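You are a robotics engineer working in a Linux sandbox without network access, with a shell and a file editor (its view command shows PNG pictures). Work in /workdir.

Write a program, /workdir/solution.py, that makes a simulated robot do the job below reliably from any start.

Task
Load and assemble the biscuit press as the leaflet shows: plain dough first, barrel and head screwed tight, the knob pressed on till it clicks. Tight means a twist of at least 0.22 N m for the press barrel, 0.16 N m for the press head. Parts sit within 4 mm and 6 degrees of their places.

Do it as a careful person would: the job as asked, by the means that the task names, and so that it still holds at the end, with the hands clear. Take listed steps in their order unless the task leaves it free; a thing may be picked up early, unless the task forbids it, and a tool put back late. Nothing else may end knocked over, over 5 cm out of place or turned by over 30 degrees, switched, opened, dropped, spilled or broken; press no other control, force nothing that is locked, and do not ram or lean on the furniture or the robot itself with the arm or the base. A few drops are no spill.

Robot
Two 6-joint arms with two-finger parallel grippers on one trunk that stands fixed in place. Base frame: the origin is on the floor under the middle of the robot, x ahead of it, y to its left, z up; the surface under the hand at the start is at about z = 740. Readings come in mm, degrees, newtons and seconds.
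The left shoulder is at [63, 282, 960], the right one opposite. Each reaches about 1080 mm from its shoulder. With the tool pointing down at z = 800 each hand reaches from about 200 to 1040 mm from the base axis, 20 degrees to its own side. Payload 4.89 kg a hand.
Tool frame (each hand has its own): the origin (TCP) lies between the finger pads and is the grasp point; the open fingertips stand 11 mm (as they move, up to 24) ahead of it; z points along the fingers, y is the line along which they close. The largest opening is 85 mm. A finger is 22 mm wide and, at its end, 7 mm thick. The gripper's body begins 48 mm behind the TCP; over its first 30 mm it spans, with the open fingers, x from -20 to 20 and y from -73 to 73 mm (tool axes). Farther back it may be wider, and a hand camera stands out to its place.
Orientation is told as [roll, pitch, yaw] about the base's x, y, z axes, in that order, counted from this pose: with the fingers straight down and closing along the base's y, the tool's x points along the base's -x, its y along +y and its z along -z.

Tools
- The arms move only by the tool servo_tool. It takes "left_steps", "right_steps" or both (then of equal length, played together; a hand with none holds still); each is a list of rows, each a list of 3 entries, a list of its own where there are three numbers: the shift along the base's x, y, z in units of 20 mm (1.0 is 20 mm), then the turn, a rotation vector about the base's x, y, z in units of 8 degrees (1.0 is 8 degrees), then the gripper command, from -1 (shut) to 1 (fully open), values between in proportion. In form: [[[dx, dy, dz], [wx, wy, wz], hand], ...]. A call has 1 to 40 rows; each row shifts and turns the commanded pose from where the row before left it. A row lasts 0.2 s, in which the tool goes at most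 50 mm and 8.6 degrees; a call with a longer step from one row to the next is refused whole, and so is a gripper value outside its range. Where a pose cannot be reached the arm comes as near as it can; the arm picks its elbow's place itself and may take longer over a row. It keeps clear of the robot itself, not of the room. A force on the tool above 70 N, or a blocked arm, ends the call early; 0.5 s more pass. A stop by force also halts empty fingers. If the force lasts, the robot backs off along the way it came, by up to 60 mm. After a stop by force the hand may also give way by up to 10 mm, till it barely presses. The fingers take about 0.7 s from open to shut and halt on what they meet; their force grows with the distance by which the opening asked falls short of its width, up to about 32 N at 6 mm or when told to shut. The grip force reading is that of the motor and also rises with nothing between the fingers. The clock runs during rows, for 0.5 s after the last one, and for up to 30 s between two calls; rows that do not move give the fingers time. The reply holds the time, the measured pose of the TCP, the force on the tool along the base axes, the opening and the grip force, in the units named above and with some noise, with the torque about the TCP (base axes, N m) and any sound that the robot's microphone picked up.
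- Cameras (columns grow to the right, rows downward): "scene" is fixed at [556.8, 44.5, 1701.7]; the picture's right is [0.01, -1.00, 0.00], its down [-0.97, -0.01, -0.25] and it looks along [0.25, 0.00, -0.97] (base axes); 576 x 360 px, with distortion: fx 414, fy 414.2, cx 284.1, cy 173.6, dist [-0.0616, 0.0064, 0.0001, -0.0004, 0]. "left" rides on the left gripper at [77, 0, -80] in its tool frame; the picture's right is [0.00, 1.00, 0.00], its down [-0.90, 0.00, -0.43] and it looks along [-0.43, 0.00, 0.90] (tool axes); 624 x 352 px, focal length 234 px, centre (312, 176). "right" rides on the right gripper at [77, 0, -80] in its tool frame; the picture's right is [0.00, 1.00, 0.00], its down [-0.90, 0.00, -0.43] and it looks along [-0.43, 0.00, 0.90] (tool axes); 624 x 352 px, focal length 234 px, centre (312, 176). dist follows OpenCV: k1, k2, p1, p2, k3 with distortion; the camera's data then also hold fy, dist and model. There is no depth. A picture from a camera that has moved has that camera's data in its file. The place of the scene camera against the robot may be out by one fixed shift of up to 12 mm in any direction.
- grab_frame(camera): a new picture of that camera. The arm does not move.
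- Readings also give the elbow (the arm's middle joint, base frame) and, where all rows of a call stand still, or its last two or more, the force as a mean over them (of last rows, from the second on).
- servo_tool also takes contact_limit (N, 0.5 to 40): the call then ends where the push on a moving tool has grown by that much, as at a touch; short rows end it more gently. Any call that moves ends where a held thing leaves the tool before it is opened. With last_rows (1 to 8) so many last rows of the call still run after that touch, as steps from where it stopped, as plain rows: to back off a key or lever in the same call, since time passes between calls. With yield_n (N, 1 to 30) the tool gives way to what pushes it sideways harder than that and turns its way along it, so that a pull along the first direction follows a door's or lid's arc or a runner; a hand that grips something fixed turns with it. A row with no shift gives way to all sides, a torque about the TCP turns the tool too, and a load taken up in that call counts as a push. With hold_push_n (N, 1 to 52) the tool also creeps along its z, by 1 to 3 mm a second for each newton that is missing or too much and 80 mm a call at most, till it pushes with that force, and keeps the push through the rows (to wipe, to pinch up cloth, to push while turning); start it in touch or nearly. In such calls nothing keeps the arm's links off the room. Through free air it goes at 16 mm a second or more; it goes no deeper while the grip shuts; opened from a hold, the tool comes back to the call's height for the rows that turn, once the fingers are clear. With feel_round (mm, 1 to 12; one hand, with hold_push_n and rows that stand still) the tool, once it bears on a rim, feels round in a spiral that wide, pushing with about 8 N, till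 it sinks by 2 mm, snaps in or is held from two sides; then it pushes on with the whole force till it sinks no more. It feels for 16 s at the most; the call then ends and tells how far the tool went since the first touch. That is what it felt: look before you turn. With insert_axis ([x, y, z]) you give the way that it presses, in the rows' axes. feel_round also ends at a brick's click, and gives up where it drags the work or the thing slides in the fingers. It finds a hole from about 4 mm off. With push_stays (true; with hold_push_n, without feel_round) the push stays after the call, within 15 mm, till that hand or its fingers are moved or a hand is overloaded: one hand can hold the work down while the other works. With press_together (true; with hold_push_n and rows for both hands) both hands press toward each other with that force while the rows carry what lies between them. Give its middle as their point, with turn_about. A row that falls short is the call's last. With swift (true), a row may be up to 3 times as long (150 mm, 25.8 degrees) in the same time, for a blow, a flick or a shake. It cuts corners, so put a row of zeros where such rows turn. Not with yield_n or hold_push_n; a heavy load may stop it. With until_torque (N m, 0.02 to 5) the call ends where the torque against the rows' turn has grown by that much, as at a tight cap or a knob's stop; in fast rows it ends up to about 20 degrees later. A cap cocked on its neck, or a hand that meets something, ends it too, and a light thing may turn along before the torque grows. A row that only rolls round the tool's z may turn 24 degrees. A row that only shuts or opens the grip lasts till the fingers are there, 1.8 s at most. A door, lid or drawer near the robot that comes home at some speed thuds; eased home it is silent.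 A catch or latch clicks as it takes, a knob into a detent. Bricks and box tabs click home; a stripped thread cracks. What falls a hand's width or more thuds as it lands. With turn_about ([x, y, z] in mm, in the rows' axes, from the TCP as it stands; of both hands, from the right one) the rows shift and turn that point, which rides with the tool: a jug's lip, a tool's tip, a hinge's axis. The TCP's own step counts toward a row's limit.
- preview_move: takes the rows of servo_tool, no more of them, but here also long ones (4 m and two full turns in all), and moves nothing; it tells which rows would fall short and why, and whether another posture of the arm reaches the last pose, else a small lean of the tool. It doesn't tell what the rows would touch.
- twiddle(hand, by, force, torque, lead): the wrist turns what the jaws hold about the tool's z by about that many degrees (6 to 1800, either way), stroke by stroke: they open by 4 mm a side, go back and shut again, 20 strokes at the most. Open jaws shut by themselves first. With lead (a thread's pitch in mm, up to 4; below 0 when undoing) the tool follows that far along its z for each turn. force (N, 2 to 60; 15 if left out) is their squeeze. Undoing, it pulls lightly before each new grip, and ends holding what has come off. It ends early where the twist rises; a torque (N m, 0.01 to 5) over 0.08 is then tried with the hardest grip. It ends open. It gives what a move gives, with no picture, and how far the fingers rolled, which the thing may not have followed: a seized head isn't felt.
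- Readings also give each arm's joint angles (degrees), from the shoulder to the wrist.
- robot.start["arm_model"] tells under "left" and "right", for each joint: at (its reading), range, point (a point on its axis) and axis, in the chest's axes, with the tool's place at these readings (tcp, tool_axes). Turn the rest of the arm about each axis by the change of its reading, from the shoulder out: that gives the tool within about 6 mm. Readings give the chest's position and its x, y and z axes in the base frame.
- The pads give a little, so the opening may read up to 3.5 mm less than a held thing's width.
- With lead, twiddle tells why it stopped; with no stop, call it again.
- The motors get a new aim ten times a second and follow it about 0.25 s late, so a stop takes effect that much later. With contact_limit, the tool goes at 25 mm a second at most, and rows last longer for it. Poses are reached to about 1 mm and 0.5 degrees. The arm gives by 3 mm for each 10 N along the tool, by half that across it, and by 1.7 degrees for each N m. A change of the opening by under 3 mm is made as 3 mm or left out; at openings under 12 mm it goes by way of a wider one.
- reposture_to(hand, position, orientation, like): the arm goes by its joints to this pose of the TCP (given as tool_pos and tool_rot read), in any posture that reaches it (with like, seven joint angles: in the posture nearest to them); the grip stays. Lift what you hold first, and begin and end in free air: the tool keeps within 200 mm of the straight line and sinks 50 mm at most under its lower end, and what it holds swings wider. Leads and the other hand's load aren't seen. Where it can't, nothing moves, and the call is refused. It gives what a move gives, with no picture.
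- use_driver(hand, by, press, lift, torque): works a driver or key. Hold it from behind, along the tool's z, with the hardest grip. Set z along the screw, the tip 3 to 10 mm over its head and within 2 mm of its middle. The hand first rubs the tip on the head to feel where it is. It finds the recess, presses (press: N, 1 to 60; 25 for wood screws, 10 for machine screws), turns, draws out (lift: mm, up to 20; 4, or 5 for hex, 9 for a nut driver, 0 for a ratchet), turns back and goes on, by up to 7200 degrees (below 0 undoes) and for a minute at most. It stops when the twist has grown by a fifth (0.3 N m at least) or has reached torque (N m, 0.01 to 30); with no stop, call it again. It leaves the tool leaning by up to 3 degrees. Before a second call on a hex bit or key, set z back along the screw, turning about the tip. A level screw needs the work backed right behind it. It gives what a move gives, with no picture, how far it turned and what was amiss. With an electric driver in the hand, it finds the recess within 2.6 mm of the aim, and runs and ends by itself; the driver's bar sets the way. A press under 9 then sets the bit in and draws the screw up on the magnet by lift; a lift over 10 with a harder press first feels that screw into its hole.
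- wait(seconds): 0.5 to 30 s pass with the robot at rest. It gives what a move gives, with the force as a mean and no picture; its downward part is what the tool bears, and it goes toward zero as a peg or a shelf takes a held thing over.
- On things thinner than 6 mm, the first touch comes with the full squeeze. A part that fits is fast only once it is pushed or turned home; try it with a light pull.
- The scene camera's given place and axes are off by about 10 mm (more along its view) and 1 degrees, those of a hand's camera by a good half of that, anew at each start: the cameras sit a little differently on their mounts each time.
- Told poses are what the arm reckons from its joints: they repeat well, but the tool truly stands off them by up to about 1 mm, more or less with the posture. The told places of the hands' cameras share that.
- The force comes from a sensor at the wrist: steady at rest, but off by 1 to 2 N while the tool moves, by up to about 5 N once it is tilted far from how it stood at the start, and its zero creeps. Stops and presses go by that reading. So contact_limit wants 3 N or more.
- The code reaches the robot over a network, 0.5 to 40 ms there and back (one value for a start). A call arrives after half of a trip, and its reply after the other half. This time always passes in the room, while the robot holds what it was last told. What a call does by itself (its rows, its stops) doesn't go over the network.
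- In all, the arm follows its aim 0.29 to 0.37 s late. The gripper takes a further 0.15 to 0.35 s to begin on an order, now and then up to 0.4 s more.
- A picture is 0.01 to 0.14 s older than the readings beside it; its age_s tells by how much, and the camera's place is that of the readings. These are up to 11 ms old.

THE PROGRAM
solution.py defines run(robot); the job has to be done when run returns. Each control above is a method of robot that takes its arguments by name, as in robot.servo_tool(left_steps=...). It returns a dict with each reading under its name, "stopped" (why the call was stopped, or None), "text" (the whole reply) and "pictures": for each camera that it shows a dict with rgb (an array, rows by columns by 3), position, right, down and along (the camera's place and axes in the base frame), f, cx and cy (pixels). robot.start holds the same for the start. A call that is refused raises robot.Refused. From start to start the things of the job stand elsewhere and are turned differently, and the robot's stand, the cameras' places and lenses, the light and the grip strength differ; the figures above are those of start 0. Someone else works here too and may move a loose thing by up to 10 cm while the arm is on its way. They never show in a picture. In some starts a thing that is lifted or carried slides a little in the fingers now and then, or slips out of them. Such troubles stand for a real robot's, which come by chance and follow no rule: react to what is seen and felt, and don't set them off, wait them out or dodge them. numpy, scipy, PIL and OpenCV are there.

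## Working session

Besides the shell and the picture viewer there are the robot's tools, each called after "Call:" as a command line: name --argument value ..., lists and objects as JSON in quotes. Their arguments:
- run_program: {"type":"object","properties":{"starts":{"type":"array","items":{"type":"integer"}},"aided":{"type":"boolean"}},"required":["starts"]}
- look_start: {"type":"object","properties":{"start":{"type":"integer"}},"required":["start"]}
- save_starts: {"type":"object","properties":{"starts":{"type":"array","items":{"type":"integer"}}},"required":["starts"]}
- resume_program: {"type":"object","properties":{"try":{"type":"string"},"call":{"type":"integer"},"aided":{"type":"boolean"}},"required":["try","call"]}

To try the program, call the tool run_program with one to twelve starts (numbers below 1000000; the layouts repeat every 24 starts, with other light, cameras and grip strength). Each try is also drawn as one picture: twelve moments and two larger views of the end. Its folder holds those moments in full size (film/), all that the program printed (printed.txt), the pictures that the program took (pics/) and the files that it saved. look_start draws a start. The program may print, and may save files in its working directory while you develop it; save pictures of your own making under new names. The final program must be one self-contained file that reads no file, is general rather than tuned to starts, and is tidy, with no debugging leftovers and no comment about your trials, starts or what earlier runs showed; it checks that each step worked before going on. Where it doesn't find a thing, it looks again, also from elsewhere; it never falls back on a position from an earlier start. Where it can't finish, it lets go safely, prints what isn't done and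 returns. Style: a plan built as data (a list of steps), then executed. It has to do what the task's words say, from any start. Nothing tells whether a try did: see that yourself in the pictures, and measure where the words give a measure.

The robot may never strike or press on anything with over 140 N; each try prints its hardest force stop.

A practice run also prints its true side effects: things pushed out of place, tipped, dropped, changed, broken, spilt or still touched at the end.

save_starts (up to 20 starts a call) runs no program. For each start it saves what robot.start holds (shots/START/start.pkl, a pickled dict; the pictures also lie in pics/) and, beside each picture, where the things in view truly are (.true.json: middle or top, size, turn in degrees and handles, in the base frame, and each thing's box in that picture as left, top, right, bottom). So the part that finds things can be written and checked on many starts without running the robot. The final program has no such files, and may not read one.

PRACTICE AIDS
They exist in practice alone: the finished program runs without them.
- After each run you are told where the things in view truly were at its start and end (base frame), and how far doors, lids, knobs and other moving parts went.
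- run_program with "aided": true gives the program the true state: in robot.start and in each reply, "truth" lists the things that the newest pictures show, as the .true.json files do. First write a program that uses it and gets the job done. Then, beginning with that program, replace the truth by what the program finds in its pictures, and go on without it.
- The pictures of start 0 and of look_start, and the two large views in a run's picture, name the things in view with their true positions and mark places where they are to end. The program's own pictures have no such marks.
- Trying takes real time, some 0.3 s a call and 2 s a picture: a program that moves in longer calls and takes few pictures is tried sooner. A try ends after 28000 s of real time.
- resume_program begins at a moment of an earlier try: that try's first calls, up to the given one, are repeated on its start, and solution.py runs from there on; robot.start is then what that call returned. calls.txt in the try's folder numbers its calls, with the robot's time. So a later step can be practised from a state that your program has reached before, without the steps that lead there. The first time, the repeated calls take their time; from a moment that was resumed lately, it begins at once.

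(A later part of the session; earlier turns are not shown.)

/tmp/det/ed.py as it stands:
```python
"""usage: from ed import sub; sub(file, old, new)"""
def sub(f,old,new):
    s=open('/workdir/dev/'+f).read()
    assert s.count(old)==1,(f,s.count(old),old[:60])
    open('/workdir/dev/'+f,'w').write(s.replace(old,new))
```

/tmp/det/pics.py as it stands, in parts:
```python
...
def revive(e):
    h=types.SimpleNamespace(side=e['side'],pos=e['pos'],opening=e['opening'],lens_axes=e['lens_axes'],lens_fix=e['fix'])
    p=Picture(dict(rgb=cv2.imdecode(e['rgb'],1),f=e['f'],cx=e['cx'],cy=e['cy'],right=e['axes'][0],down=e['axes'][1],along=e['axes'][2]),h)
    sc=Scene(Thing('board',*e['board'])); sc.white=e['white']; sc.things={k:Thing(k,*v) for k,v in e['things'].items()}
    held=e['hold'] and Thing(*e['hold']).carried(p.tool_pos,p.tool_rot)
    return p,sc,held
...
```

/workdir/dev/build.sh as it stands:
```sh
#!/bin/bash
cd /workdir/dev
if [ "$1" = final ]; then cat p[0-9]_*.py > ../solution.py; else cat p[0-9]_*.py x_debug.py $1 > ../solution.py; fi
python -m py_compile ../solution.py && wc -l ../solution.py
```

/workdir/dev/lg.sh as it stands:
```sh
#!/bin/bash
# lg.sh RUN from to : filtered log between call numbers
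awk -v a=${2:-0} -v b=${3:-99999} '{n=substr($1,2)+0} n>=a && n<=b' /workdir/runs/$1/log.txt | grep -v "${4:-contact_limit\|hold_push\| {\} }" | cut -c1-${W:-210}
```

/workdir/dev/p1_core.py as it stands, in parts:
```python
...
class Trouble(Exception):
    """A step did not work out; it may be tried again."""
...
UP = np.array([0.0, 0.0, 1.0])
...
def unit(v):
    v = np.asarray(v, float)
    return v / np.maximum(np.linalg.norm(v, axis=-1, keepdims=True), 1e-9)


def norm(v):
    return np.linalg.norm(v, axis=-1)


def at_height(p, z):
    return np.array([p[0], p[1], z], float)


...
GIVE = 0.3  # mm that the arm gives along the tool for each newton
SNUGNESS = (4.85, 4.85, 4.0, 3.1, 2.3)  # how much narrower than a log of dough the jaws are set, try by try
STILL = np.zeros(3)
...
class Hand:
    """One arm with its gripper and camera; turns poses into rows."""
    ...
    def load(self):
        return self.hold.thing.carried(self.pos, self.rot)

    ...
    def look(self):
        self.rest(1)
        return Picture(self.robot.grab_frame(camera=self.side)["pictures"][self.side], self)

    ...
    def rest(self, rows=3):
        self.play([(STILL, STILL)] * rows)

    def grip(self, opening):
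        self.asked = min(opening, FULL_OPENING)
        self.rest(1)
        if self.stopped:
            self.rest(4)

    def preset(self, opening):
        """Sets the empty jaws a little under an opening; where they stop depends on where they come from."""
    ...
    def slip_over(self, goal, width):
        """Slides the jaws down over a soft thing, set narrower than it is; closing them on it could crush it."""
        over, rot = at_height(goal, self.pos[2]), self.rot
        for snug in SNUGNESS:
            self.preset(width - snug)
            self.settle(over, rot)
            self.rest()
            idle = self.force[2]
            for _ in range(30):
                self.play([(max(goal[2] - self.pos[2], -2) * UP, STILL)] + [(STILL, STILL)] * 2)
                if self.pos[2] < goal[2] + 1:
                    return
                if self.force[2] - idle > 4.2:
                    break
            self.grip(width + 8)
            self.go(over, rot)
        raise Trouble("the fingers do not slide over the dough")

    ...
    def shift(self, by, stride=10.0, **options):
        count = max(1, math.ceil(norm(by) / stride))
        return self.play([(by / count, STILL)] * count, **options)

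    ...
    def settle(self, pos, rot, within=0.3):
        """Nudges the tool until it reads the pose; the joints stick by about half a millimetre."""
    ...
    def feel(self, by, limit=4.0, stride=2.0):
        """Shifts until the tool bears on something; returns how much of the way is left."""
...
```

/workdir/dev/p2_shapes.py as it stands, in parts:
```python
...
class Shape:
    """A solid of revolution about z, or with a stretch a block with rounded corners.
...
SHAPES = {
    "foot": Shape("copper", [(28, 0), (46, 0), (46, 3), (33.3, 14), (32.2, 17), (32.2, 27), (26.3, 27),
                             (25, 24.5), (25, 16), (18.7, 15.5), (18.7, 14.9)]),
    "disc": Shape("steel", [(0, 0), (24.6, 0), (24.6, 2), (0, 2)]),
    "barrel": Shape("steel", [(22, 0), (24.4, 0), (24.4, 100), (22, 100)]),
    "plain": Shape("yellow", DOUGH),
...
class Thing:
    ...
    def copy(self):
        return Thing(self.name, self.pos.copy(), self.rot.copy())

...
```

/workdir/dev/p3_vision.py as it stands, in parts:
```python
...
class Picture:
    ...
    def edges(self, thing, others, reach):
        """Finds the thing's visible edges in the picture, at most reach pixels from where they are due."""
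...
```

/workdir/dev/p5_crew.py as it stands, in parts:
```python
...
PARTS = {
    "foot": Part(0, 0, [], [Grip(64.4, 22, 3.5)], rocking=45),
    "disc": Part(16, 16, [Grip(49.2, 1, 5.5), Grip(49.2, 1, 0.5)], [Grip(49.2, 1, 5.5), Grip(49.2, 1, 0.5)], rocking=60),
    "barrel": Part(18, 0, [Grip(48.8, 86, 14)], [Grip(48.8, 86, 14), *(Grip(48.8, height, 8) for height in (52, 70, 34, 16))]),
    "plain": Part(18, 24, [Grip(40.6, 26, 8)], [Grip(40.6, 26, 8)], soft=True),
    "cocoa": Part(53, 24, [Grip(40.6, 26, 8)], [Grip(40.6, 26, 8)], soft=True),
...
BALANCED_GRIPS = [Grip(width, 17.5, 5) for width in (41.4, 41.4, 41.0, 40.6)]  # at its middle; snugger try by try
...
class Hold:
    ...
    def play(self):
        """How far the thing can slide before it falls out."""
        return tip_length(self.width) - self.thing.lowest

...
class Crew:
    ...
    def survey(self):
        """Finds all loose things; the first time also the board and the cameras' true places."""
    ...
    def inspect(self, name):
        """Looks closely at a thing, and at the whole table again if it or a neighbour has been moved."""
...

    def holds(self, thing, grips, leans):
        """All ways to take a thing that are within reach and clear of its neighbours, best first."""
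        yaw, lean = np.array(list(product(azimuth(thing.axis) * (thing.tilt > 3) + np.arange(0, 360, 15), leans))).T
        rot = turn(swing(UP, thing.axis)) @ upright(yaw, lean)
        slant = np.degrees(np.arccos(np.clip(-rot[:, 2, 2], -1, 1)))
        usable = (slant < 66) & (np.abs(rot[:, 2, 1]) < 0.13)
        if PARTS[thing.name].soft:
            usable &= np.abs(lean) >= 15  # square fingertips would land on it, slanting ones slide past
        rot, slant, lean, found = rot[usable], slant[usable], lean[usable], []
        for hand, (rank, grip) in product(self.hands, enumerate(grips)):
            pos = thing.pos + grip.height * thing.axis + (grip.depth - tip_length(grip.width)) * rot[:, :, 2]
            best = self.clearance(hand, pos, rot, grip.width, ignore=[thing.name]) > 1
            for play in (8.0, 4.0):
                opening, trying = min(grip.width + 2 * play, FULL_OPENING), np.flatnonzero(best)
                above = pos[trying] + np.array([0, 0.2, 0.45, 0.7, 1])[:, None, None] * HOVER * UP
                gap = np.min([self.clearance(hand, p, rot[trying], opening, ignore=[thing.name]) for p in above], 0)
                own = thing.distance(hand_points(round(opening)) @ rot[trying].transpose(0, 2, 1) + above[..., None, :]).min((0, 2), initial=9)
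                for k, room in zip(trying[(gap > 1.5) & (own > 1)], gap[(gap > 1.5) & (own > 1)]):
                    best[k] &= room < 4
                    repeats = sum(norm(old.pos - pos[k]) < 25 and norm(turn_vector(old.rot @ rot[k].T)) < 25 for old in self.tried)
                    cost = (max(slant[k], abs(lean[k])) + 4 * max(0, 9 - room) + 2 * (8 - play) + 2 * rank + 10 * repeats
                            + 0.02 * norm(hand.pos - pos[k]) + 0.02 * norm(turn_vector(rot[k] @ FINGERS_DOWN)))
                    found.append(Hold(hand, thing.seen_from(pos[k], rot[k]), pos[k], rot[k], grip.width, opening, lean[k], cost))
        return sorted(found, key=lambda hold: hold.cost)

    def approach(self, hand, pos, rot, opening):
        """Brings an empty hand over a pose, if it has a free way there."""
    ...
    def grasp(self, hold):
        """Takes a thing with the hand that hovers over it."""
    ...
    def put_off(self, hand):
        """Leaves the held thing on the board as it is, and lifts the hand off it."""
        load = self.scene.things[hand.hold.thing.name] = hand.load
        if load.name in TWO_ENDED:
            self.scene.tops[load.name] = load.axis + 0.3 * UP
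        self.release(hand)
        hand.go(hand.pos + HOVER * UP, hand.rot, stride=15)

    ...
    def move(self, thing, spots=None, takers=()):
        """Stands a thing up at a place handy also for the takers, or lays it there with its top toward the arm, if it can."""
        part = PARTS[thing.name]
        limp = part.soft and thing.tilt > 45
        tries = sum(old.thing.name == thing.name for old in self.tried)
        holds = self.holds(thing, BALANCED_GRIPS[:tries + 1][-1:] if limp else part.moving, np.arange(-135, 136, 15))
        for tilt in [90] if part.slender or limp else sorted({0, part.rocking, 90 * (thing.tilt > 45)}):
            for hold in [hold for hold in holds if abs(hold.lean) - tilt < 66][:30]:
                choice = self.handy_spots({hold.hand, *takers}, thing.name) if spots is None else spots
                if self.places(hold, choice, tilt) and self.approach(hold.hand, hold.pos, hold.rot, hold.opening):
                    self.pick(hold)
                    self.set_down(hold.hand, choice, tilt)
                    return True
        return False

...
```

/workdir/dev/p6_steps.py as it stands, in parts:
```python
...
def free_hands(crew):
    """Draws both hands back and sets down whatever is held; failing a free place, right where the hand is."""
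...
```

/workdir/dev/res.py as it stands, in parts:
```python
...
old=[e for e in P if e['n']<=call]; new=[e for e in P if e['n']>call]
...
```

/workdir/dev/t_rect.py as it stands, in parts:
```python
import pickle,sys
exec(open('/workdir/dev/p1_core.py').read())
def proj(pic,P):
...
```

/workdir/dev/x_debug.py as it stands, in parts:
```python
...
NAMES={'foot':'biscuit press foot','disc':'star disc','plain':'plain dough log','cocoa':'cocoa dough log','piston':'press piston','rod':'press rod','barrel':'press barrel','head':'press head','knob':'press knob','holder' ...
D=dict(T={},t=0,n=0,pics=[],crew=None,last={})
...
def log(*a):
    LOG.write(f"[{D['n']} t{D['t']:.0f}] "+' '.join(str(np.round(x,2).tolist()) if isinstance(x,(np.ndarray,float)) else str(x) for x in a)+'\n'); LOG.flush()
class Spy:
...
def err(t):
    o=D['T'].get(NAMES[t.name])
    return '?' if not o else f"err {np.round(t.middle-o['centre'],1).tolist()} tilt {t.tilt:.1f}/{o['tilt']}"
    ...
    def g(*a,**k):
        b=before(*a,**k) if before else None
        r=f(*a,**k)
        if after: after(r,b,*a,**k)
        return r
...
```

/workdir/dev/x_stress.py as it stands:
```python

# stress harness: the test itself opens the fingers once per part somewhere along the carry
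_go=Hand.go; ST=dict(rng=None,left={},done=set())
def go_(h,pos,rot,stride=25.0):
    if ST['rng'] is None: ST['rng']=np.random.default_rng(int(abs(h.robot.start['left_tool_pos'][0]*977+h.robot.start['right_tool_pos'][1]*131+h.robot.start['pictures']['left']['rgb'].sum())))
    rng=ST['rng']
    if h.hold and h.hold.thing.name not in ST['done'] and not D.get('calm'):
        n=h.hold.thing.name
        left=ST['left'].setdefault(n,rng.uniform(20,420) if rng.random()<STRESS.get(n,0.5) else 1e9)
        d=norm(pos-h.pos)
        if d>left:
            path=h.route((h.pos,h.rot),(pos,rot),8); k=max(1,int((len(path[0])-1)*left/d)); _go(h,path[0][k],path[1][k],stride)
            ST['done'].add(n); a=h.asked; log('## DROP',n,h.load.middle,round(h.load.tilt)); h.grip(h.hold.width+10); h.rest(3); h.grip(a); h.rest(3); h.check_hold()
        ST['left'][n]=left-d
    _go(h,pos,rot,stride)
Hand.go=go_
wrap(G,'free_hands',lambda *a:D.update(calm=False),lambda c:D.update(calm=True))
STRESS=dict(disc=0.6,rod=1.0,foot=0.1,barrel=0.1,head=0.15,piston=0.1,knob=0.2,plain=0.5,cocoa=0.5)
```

```bash
cd /workdir/runs; for f in $(grep -l "search \(plain\|cocoa\).*/1[78][0-9] " */log.txt); do echo "== $f"; grep -A12 "search \(plain\|cocoa\) .[0-9]*. 2 .*/1[78][0-9] " $f | grep "search\|pick \|wedge\|preset\|TROUBLE\|picked" | sed 's/^\[[0-9]* t[0-9]*\] //' | awk '/^search/{printf "\n%s %s",$2,$(NF-2)} /^pick /{printf " %s lean %s", $3,$12} /^preset/{printf " p%s",$3} /^wedge/{printf " w%s sq%s",$4,$5} /^picked/{printf " lifted%s",$3} /TROUBLE/{printf " FAIL"}' | grep "/1[78]" | head -4; done
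```

```text
== 071_start140/log.txt
plain 0.0/180 left lean 16.0 p34.6 p34.6 p35.6 w48.5 sq0.0 lifted37.3
== 078_start112/log.txt
cocoa 0.0/180
plain 0.0/180
cocoa 0.0/180
cocoa 0.0/180 right lean -45.0
== 078_start136/log.txt
cocoa 0.0/180
plain 0.0/180
plain 0.0/180
plain 0.0/180 right lean -45.0
== 078_start16/log.txt
cocoa 0.0/180
plain 0.0/180
cocoa 0.0/180
cocoa 0.0/180 right lean -45.0
== 078_start40/log.txt
cocoa 0.0/180
plain 0.0/180
plain 0.0/180
plain 0.0/180 left lean -45.0
== 078_start64/log.txt
cocoa 0.0/180
plain 0.0/180
plain 0.0/180
plain 0.0/180 left lean 45.0 FAIL
== 078_start88/log.txt
cocoa 0.0/180
plain 0.0/180
plain 0.0/180
plain 0.0/180 right lean 45.0
== 086_start136/log.txt
cocoa 0.0/180
plain 0.0/179
cocoa 0.0/180
cocoa 0.0/180 right lean 45.0 p34.6 w36.0 sq2.1
== 086_start16/log.txt
cocoa 0.0/180
plain 0.0/180
cocoa 0.0/180
cocoa 0.0/180 right lean -45.0 p34.8 w36.0 sq2.2
== 086_start40/log.txt
cocoa 0.0/180
plain 0.0/180
plain 0.0/180
plain 0.0/180 right lean -45.0 p35.4 p34.7 p35.7 w49.3 sq0.0
== 086_start88/log.txt
cocoa 0.0/180
plain 0.0/180
cocoa 0.0/180
cocoa 0.0/180 right lean 30.0 p35.2 w36.0 sq1.3
== 088_start136/log.txt
cocoa 0.0/180
plain 0.0/180
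plain 0.0/180
plain 0.0/180 right lean 30.0 p35.3 p35.3 p35.7 p37.4 p38.5 w38.5 sq0.9
== 088_start16/log.txt
cocoa 0.0/180
plain 0.0/180
cocoa 0.0/180
cocoa 0.0/180 right lean 45.0 p35.3 w36.5 sq1.9
== 088_start64/log.txt
cocoa 0.0/180
cocoa 0.0/180
cocoa 0.0/180 right lean 45.0 p35.1 w36.5 sq2.4
cocoa 0.0/180
== 088_start88/log.txt
cocoa 0.0/180
cocoa 0.0/180
cocoa 0.0/180 right lean 45.0 p35.2 w36.0 sq2.1
cocoa 0.0/180
== 089_start241/log.txt
plain 0.0/180 left lean -16.0 p35.3 p35.5 p36.5 p37.2 p37.9 FAIL
plain 0.0/180
plain 0.0/180 left lean 16.0 p35.3 p35.3 p36.0 p36.7 p37.7 FAIL
plain 0.0/180
== 089_start246/log.txt
plain 0.0/180 left lean 16.0 p34.8 p35.6 w36.3 sq2.0 lifted36.3
== 094_start256/log.txt
cocoa 0.0/180 right lean 16.0 p35.2 w36.0 sq1.9 lifted36.0 FAIL FAIL
cocoa 0.0/180 right lean -16.0 p35.2 w36.0 sq2.1 lifted36.0
== 095_start259/log.txt
plain 0.0/180 left lean 16.0 p34.9 p34.9 p36.3 p37.2 p38.0 FAIL
plain 0.0/180
plain 0.0/180 left lean -16.0 p34.9 p35.7 p35.9 p37.6 p38.0 FAIL
plain 0.0/180
```

```bash
cd /workdir/dev; python pics.py 095_start259 49:plain:50 50:plain:50 51:plain:60 43:plain:50  44:plain:50 28:plain:50 29:plain:50 12:plain:50; cat raw.py | head -12
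```

```text
"""raw.py RUN k[:name[:half]] ... -> v.png without overlays"""
from pics import *
ims=[]
for a in sys.argv[1:]:
    if '_' in a: P=load_run(a); continue
    k,*n=a.split(':'); p,sc,held=revive(P[int(k)]); T=sc.others()+([held] if held else [])
    if n:
        t=[t for t in T if t.name==n[0]][0]; im=crop(p,draw(p,[],T,2),t,int(n[1]) if len(n)>1 else 78,2); im=cv2.resize(im,(400,400),interpolation=cv2.INTER_CUBIC)
    else: im=p.rgb
    im=np.ascontiguousarray(im); cv2.putText(im,k,(4,14),0,0.5,(255,255,0)); ims.append(im)
sheet(ims,4 if n else 2)
```

View /workdir/v.png

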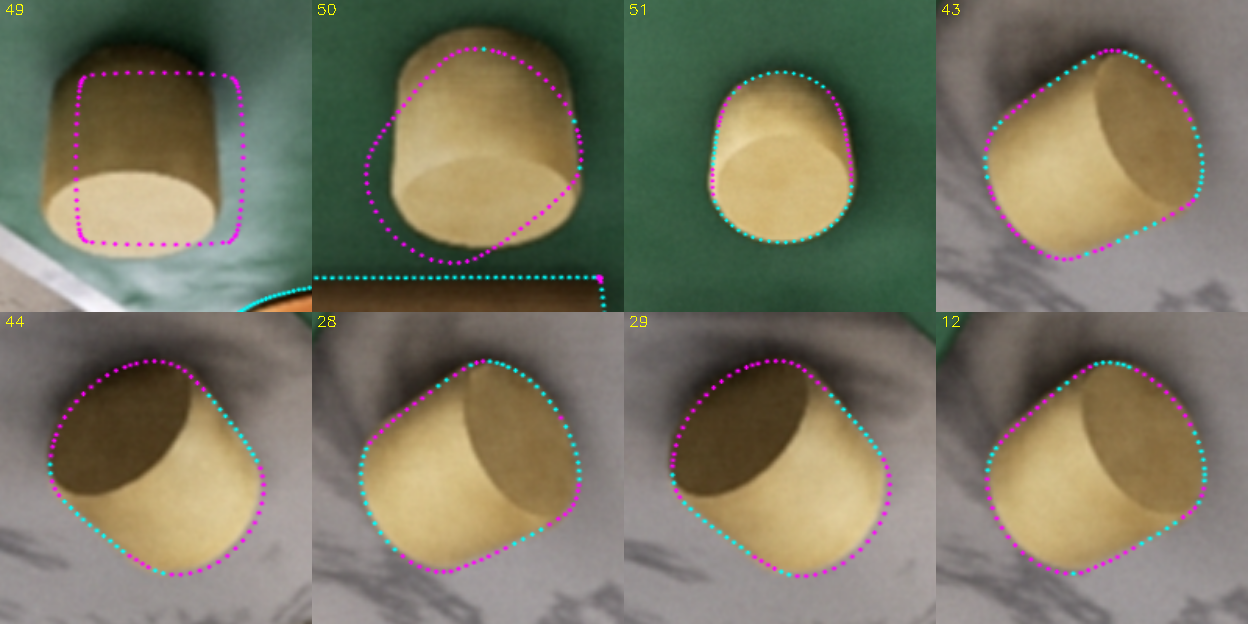

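```bash
cd /workdir/dev; cat > t_dough.py <<'E'
"""fits the dough's profile to close views of lying, upright and upside-down logs"""
from pics import *
import re
from scipy.optimize import minimize
cases=[]
for d in sorted(glob.glob('/workdir/runs/08[4-9]*')+glob.glob('/workdir/runs/09*')):
    if not os.path.exists(d+'/pics.pkl'): continue
    L=re.findall(r'search (plain|cocoa) \[(\d+)\] 2 \[(.*?)\] err .* tilt [\d.]+/(\d+) ',open(d+'/log.txt').read()) if os.path.exists(d+'/log.txt') else []
    if not L: continue
    P=None
    for name,k,pos,tilt in L:
        k=int(k); P=P or pickle.load(open(d+'/pics.pkl','rb'))
        if k+2>=len(P) or name not in P[k+2]['things']: continue
        t=Thing(name,*P[k+2]['things'][name])
        if norm(t.middle-np.array(eval(pos)))>2: continue
        cases.append((os.path.basename(d),name,k,int(tilt),P[k],P[k+1],P[k+2]))
print(len(cases),[(t,sum(c[3]==t for c in cases)) for t in sorted({c[3] for c in cases})])
pickle.dump(cases,open('/tmp/dough_cases.pkl','wb'))
E
sed -i '2a import os' t_dough.py; python t_dough.py; sed -n '/^class Thing/,$p' p2_shapes.py
```

```text
276 [(0, 132), (26, 1), (93, 95), (179, 1), (180, 47)]
class Thing:
    name: str
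    pos: np.ndarray  # the middle of its underside
    rot: np.ndarray = field(default_factory=lambda: np.eye(3))

    @property
    def shape(self):
        return SHAPES[self.name]

    @property
    def axis(self):
        return self.rot[:, 2]

    @property
    def middle(self):
        return self.pos + self.axis * self.shape.height / 2

    @property
    def tilt(self):
        return angle_between(self.axis, UP)

    @property
    def lowest(self):
        return self.placed(self.shape.hull)[:, 2].min()

    def copy(self):
        return Thing(self.name, self.pos.copy(), self.rot.copy())

    def placed(self, points):
        return points @ self.rot.T + self.pos

    def carried(self, pos, rot):
        """The thing as it stands when the frame that it is given in has this pose."""
        return Thing(self.name, rot @ self.pos + pos, rot @ self.rot)

    def seen_from(self, pos, rot):
        return Thing(self.name, (self.pos - pos) @ rot, rot.T @ self.rot)

    def distance(self, points):
        return self.shape.distance((points - self.pos) @ self.rot)

    def nudge(self, shift, spin=(0, 0, 0)):
        middle = self.middle + shift
        self.rot = turn(spin) @ self.rot
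        self.pos = middle - self.axis * self.shape.height / 2

    def flip(self):
        self.nudge(STILL, 180 * self.rot[:, 0])

    def hides(self, points, eye, margin):
        """Which points it hides from the eye."""
        ray = unit(eye - points)
        along = ((self.middle - points) * ray).sum(-1)
        room = self.shape.extent ** 2 - ((self.middle - points) ** 2).sum(-1) + along ** 2
        half = np.sqrt(np.maximum(room, 0))
        top = self.placed(self.shape.rings)[..., 2].max()
        first, last = np.maximum(along - half, 1.5), np.minimum(along + half, (top - points[:, 2]) / np.maximum(ray[:, 2], 0.01))
        near = np.flatnonzero((room > 0) & (last > first))
        depth = np.linspace(first[near], last[near], 48).T
        hidden = np.zeros(len(points), bool)
        hidden[near] = self.distance(points[near, None] + depth[..., None] * ray[near, None]).min(-1, initial=9) < margin
        return hidden
```

```bash
cd /workdir/dev; cat > t_dough2.py <<'E'
from pics import *
cases=pickle.load(open('/tmp/dough_cases.pkl','rb'))
for name in('plain','cocoa'): SHAPES[name]=Shape(SHAPES[name].colour,[(0,0),(20,0),(20,35),(0,35)],pitch=1.5)
for want in (0,180,93):
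  for nm in ('plain','cocoa'):
    Z=[];R=[];rims={0:[],35:[]}
    for run,name,k,tilt,a,b,c in cases:
        if tilt!=want or name!=nm: continue
        t=Thing(name,*c['things'][name]); rows=[]
        for e in (a,b):
            p=revive(dict(e,fix=c['fix'] if c['side']==e['side'] else e['fix']))[0]; ed=p.edges(t,[],4)
            if ed is None: continue
            loc=(ed.points-t.pos)@t.rot; rad=unit(loc*[1,1,0])@t.rot.T; g=(ed.pull*rad).sum(1); ok=(ed.strength>0.5)&(np.abs(g)>0.8*norm(ed.pull))&(loc[:,2]>0.1)&(loc[:,2]<34.9)
            rows+=list(zip(loc[ok,2],20+ed.offset[ok]/g[ok]))
        if not rows: continue
        rows=np.array(rows)
        if want==93 and np.median(rows[rows[:,0]<7,1])<np.median(rows[rows[:,0]>28,1]): rows[:,0]=35-rows[:,0]
        Z+=list(rows[:,0]); R+=list(rows[:,1])
    Z,R=np.array(Z),np.array(R)
    print(want,nm,len(Z),' '.join(f'{z+1.5:.0f}:{np.median(R[(Z>=z)&(Z<z+3)]):.1f}' for z in range(0,35,3) if ((Z>=z)&(Z<z+3)).any()))
E
python t_dough2.py 2>&1 | grep -v Warn
```

```text
0 plain 8145 2:20.2 4:20.3 8:20.4 10:20.3 14:20.4 16:20.4 20:20.3 22:20.3 26:20.4 28:20.3 32:20.3 34:19.7
0 cocoa 3979 2:19.8 4:19.9 8:19.9 10:19.9 14:20.0 16:20.0 20:20.0 22:20.1 26:20.0 28:20.1 32:19.9 34:19.6
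180 plain 1953 2:20.1 4:20.2 8:20.2 10:20.2 14:20.2 16:20.2 20:20.2 22:20.3 26:20.2 28:20.2 32:20.2 34:19.6
180 cocoa 2422 2:19.9 4:20.1 8:20.1 10:20.0 14:20.0 16:20.1 20:20.1 22:20.1 26:20.1 28:20.1 32:20.0 34:19.7
93 plain 4457 2:19.8 4:20.2 8:20.2 10:20.3 14:20.3 16:20.3 20:20.2 22:20.2 26:20.1 28:20.0 32:19.7 34:19.4
93 cocoa 3817 2:20.0 4:20.0 8:20.1 10:20.0 14:20.0 16:19.9 20:19.9 22:19.9 26:19.9 28:19.8 32:19.7 34:19.6
```

```bash
cd /workdir/dev; cat > x_t6.py <<'E'
def slip_over(self, goal, width):
    over, rot = at_height(goal, self.pos[2]), self.rot
    for snug in (4.85,3.1,1.5):
        self.preset(width - snug); self.settle(over, rot); self.rest(); idle = self.force.copy(); tr=[]
        for _ in range(30):
            self.play([(max(goal[2] - self.pos[2], -2) * UP, STILL)] + [(STILL, STILL)] * 2)
            f=(self.force-idle)
            if norm(f)>0.6 or self.pos[2]<goal[2]+1: tr.append(f'{self.pos[2]-goal[2]:.0f}:{f[2]:.1f}/{(f@rot)[1]:.1f}/{self.opening:.1f}')
            if self.pos[2] < goal[2] + 1:
                print('  OK',self.asked,*tr); return
            if f[2] > 4.2: break
        print('  no',self.asked,*tr)
        self.grip(width + 8); self.go(over, rot)
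    raise Trouble("the fingers do not slide over the dough")
Hand.slip_over=slip_over
def go(c):
    c.survey()
    for lean in (16,24,32,45):
        try:
            t=c.inspect('plain'); print(lean,err(t))
            for h in c.holds(t,PARTS['plain'].fitting,[-lean,lean]):
                if c.approach(h.hand,h.pos,h.rot,h.opening):
                    c.grasp(h); hand=h.hand; hand.shift(12*UP,4); p=hand.look(); print('  lifted',D['last'][NAMES['plain']]['centre'],D['last'][NAMES['plain']]['tilt'],hand.opening); hand.feel(-12*UP,limit=3); c.put_off(hand); break
        except Trouble as e:
            print(e); free_hands(c)
E
python res.py 095_start259 786 4 x_t6.py; sed -n '783,787p' ../runs/095_start259/calls.txt
```

```text
2246 ../solution.py
783 1217.1 s grab_frame
784 1218.0 s servo_tool
785 1222.9 s servo_tool
786 1223.8 s servo_tool
787 1223.8 s grab_frame
```

Call:
resume_program --try "095_start259" --call 786 --aided true

```text
start 259: the program ran to its end; ended at 1990 s after 594 calls; force stops 0; side effects: none; picture: runs/096_start259/film.png
truly, at the start (base frame, mm): biscuit press foot middle [904.0, -91.0, 765.0], turned -89.0 degrees; star disc middle [895.0, 185.0, 793.0], turned -90.0 degrees; plain dough log middle [782.0, 191.0, 769.0], turned 99.0 degrees; cocoa dough log middle [968.0, 75.0, 769.0], turned -58.0 degrees; press piston middle [751.0, -318.0, 760.0], turned -109.0 degrees; press rod middle [895.0, 115.0, 813.0], turned -90.0 degrees; press barrel middle [815.0, 65.0, 802.0], turned -90.0 degrees; press head middle [722.0, -90.0, 765.0], turned -1.0 degrees; press knob middle [918.0, -232.0, 764.0], turned 5.0 degrees; beech holder middle [895.0, 155.0, 772.0], turned -90.0 degrees; green prep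 board middle [855.0, -5.0, 746.0], turned -90.0 degrees
truly, at the end (base frame, mm): biscuit press foot middle [757.0, 0.0, 765.0], turned -108.0 degrees; plain dough log middle [767.0, 169.0, 769.0], turned 122.0 degrees; cocoa dough log middle [968.0, 75.0, 769.0], turned -58.0 degrees; press piston middle [751.0, -319.0, 760.0], turned -108.0 degrees; press rod middle [895.0, 115.0, 813.0], turned -90.0 degrees; press barrel middle [757.0, 0.0, 820.0], turned 24.0 degrees; press head middle [722.0, -90.0, 765.0], turned -1.0 degrees; press knob middle [918.0, -232.0, 764.0], turned 5.0 degrees; beech holder middle [895.0, 155.0, 772.0], turned -90.0 degrees; green prep board middle [855.0, -5.0, 746.0], turned -90.0 degrees; biscuit press leaflet middle [1188.0, 70.0, 873.0], turned -87.0 degrees
truly, parts that move: door lever turns from 0 (shut) to 40 (open) degrees: -0 at the start, -0 to -0 on the way, -0 at the end; door turns from 0 (shut) to 100 (open) degrees: 0 at the start, 0 to 0 on the way, 0 at the end
16 err [-1.3, -1.2, 0.5] tilt 0.0/180
  no 35.15 20:-0.6/0.6/34.9 18:0.2/0.6/34.9 16:2.6/0.7/35.3 15:2.4/0.8/35.3 13:3.4/0.5/35.7 12:4.6/0.3/35.9
  no 37.1 34:0.8/-0.0/36.8 32:0.0/-0.1/36.8 30:1.0/-0.0/36.8 28:1.1/-0.1/36.8 26:0.9/-0.0/36.8 24:1.0/0.1/36.8 22:0.6/-0.1/36.8 20:0.8/0.1/36.8 17:0.5/0.2/36.8 16:1.1/-0.0/36.8 14:3.0/0.3/37.2 13:4.6/0.5/37.6
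  no 38.7 25:-0.2/-0.6/38.4 23:-0.4/-0.6/38.4 19:-0.1/-0.3/38.4 13:1.8/-0.2/38.9 11:2.0/-0.2/38.9 9:3.6/-0.4/39.3 9:5.1/-0.2/39.7
the fingers do not slide over the dough
24 err [-1.3, -1.4, 0.5] tilt 0.0/180
  no 35.55 34:-0.8/0.3/35.3 30:-0.7/-0.0/35.3 26:-0.5/0.5/35.3 17:1.9/0.2/35.7 15:2.4/0.1/35.9 13:3.4/0.8/36.3 12:4.2/0.0/36.3 11:5.9/0.3/36.8
  no 36.9 18:0.4/0.1/36.8 16:1.6/0.2/36.8 15:2.7/0.4/37.2 13:3.2/0.6/37.6 11:4.6/0.6/37.6
  OK 38.7 33:0.7/0.3/38.4 31:-0.2/0.6/38.4 29:0.5/0.2/38.4 27:0.1/0.5/38.4 25:0.8/0.3/38.4 20:0.7/0.3/38.4 18:0.4/0.6/38.4 14:0.9/0.0/38.4 12:2.4/-0.4/39.3 11:2.8/-0.6/39.3 9:3.4/-0.6/39.3 6:0.6/0.6/38.9 4:0.9/0.8/38.9 2:1.0/0.3/38.9 0:0.5/1.0/38.9
  lifted [760.0, 173.0, 780.0] 178 38.9
32 err [-0.9, -1.1, 0.5] tilt 0.0/180
  no 35.55 33:0.7/0.3/35.3 31:0.8/-0.1/35.3 27:0.3/0.1/35.3 25:0.4/0.4/35.3 23:0.9/0.6/35.3 21:0.9/0.8/35.3 19:1.9/0.6/35.7 18:3.2/0.1/35.9 16:3.4/0.2/35.9 14:4.5/0.1/36.3
  no 37.5 35:0.6/-0.0/37.2 33:0.7/-0.2/37.2 31:0.6/-0.7/37.2 27:0.9/-0.8/37.2 25:0.7/-0.9/37.2 23:0.3/-0.7/37.2 21:0.8/-0.5/37.2 19:0.7/-0.2/37.2 17:2.0/-0.6/37.2 15:2.6/-0.9/37.6 13:3.0/-0.7/37.6 12:3.4/0.2/38.0 10:5.4/0.5/38.4
  OK 39.1 30:-0.4/-0.1/38.9 28:-0.4/-0.7/38.9 26:0.0/-0.6/38.9 24:-0.1/-0.2/38.9 20:-0.1/-0.6/38.9 16:0.2/-0.6/38.9 12:0.9/-0.2/39.3 10:0.1/0.4/39.3 0:-0.5/-0.2/39.3
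  lifted [766.0, 170.0, 774.0] 169 39.3
45 err [-1.0, -0.8, 0.5] tilt 0.0/180
  no 35.55 33:0.3/0.5/35.3 31:-0.4/0.5/35.3 23:-0.3/-0.9/35.3 20:2.4/-0.2/35.7 17:3.2/0.1/35.9 16:4.6/-0.3/35.9
  no 37.1 34:0.7/-0.8/36.8 32:0.0/-0.7/36.8 30:0.3/-0.6/36.8 26:0.5/-0.3/36.8 25:-0.1/-0.7/36.8 20:0.3/-1.0/36.8 19:2.6/-0.7/37.2 18:3.3/-0.7/37.6 16:2.7/0.3/38.0 14:4.7/0.2/38.0
  OK 39.1 35:0.5/0.5/38.9 30:0.6/0.3/38.9 28:0.6/0.2/38.9 26:0.9/0.4/38.9 22:0.3/-0.2/38.9 20:0.7/-0.4/38.9 18:0.8/0.5/38.9 16:0.8/-0.2/39.3 12:1.1/-0.0/39.3 10:1.0/0.1/39.3 8:0.7/0.4/39.3 6:1.0/0.2/39.3 4:0.6/0.6/39.3 2:0.9/0.1/39.3 0:0.4/0.1/39.3
  lifted [767.0, 169.0, 774.0] 178 39.3
```

```bash
cd /workdir/dev; cat > /tmp/e.py <<'E'
from ed import sub
sub('p1_core.py','SNUGNESS = (4.85, 4.85, 4.0, 3.1, 2.3)','SNUGNESS = (4.85, 4.85, 4.0, 3.1, 2.3, 1.9, 1.5)')
sub('p5_crew.py','''        if PARTS[thing.name].soft:
            usable &= np.abs(lean) >= 15  # square fingertips would land on it, slanting ones slide past
''','''        wanted = 0
        if PARTS[thing.name].soft:  # square fingertips would land on it; the more they slant, the better they slide past
            usable &= np.abs(lean) >= 15
            wanted = 24 * (self.tries(thing) > 0)
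''')
sub('p5_crew.py','''cost = (max(slant[k], abs(lean[k])) + 4 * max(0, 9 - room) + 2 * (8 - play) + 2 * rank + 10 * repeats
                            + 0.02''','''cost = (abs(max(slant[k], abs(lean[k])) - wanted) + 4 * max(0, 9 - room) + 2 * (8 - play) + 2 * rank
                            + 10 * repeats + 0.02''')
sub('p5_crew.py','''        tries = sum(old.thing.name == thing.name for old in self.tried)
        holds = self.holds(thing, BALANCED_GRIPS[:tries + 1][-1:] if limp''','''        holds = self.holds(thing, BALANCED_GRIPS[:self.tries(thing) + 1][-1:] if limp''')
sub('p5_crew.py','''    def holds(self, thing, grips, leans):''','''    def tries(self, thing):
        return sum(hold.thing.name == thing.name for hold in self.tried)

    def holds(self, thing, grips, leans):''')
E
PYTHONPATH=.:$PYTHONPATH python /tmp/e.py; STEPS=2 python res.py 095_start259 786 4
```

```text
2225 ../solution.py
```

Call:
resume_program --try "095_start259" --call 786 --aided true

```text
start 259: the program ran to its end; ended at 2091 s after 679 calls; force stops 0; side effects: none; picture: runs/097_start259/film.png
truly, at the start (base frame, mm): biscuit press foot middle [904.0, -91.0, 765.0], turned -89.0 degrees; star disc middle [895.0, 185.0, 793.0], turned -90.0 degrees; plain dough log middle [782.0, 191.0, 769.0], turned 99.0 degrees; cocoa dough log middle [968.0, 75.0, 769.0], turned -58.0 degrees; press piston middle [751.0, -318.0, 760.0], turned -109.0 degrees; press rod middle [895.0, 115.0, 813.0], turned -90.0 degrees; press barrel middle [815.0, 65.0, 802.0], turned -90.0 degrees; press head middle [722.0, -90.0, 765.0], turned -1.0 degrees; press knob middle [918.0, -232.0, 764.0], turned 5.0 degrees; beech holder middle [895.0, 155.0, 772.0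], turned -90.0 degrees; green prep board middle [855.0, -5.0, 746.0], turned -90.0 degrees
truly, at the end (base frame, mm): biscuit press foot middle [757.0, 0.0, 765.0], turned -108.0 degrees; cocoa dough log middle [757.0, 1.0, 823.0], turned -64.0 degrees; press piston middle [751.0, -319.0, 760.0], turned -108.0 degrees; press rod middle [895.0, 115.0, 813.0], turned -90.0 degrees; press barrel middle [757.0, 0.0, 820.0], turned 24.0 degrees; press head middle [722.0, -90.0, 765.0], turned -1.0 degrees; press knob middle [918.0, -232.0, 764.0], turned 5.0 degrees; green prep board middle [855.0, -5.0, 746.0], turned -90.0 degrees; beech holder middle [895.0, 155.0, 772.0], turned -90.0 degrees; biscuit press leaflet middle [1188.0, 70.0, 873.0], turned -87.0 degrees
truly, parts that move: door lever turns from 0 (shut) to 40 (open) degrees: -0 at the start, -0 to -0 on the way, -0 at the end; door turns from 0 (shut) to 100 (open) degrees: 0 at the start, 0 to 0 on the way, 0 at the end
load the plain dough: the fingers do not slide over the dough
done load the plain dough
done load the cocoa dough
```

```bash
cd /workdir; W=150 dev/lg.sh 097_start259 0 99999 "contact_limit\|hold_push\| {} \|survey\|press pic" | head -34
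```

```text
[792 t1235] search plain [0] 2 [761.0, 173.0, 770.0] err [-1.1, -1.0, 0.5] tilt 0.0/180 m=1.14 0.4s
[794 t1239] pick plain left [756.94, 173.02, 792.0] yaw 0 slant 16 lean 16.0 open 56.6 cost 17.26
[833 t1286] preset 35.15 34.9
[894 t1359] preset 35.15 34.9
[955 t1433] preset 36.0 35.7
[974 t1457] preset 37.5 37.2
[1039 t1536] preset 37.7 37.2
[1077 t1582] preset 38.5 38.4
[1119 t1635] preset 38.7 38.4
[1147 t1667] !! TROUBLE <run_path>.Trouble: the fingers do not slide over the dough
[1195 t1732] search plain [3] 10 [763.0, 172.0, 770.0] err [-1.2, -1.0, 0.5] tilt 0.0/180 m=1.28 0.5s
[1205 t1779] search plain [13] 2 [763.0, 172.0, 770.0] err [-1.3, -0.6, 0.5] tilt 0.0/180 m=1.10 0.4s
[1207 t1783] pick plain left [768.62, 172.37, 791.31] yaw 0 slant 24 lean -24.0 open 56.6 cost 1.58
[1222 t1801] preset 35.55 35.3
[1248 t1831] preset 35.75 35.7
[1268 t1856] preset 36.6 36.3
[1332 t1934] preset 36.9 37.6
[1360 t1966] wedge None 36.9 37.6 1.0
[1365 t1969]   load plain pic 17 seen-exp [0.0, 0.0, 0.0] [0.0, -0.0, 0.0] true-exp [2.02, 1.8, 0.92] 180 col 0.89 sq 0.9
[1365 t1969] picked w 37.6 in hand [-11.25, 0.0, 38.9] [0.41, -0.0, -0.91]
[1370 t1976]   load plain pic 18 seen-exp [0.0, 0.0, 0.0] [0.0, -0.0, 0.0] true-exp [2.15, 0.23, 1.19] 180 col 0.89 sq 1.3
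[1380 t1988]   truth moved plain dough log [755.0, -2.0, 918.0] [756.0, -1.0, 788.0] 180
[1380 t1988] tint pic 19 (40, 100) True [0.23, 0.18, 0.09] 0.2 59
[1380 t1988] == end load the plain dough True cpu 37s
[1390 t2006] search cocoa [20] 2 [967.0, 74.0, 769.0] err [-0.6, -1.1, 0.5] tilt 0.0/0 m=1.10 0.4s
[1393 t2011] pick cocoa left [963.44, 73.86, 792.0] yaw 0 slant 16 lean 16.0 open 56.6 cost 38.93
[1408 t2028] preset 35.55 35.3
[1437 t2061] wedge None 35.55 35.9 0.7
[1442 t2065]   load cocoa pic 24 seen-exp [0.0, 0.0, 0.0] [0.0, -0.0, -0.0] true-exp [-0.91, 1.26, 0.82] 0 col 0.89 sq 1.3
[1442 t2065] picked w 35.9 in hand [6.53, -0.0, 39.61] [-0.27, 0.0, -0.96]
[1447 t2072]   load cocoa pic 25 seen-exp [0.0, 0.0, 0.0] [0.0, -0.0, -0.0] true-exp [-1.18, 1.36, 0.73] 0 col 0.89 sq 1.0
[1465 t2091]   truth moved cocoa dough log [757.0, 0.0, 917.0] [757.0, 1.0, 823.0] 0
[1465 t2091] tint pic 26 (-10, 40) True [0.06, 0.03, 0.03] 0.2 10
[1465 t2091] == end load the cocoa dough True cpu 2s
```

```bash
cd /workdir/dev; sed -i '$ s/.*/STRESS=dict(disc=0.2,rod=0.3,foot=0.3,barrel=0.7,head=0.7,piston=0.5,knob=0.6,plain=0.25,cocoa=0.25)/' x_stress.py; ./build.sh x_stress.py
```

```text
2225 ../solution.py
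```

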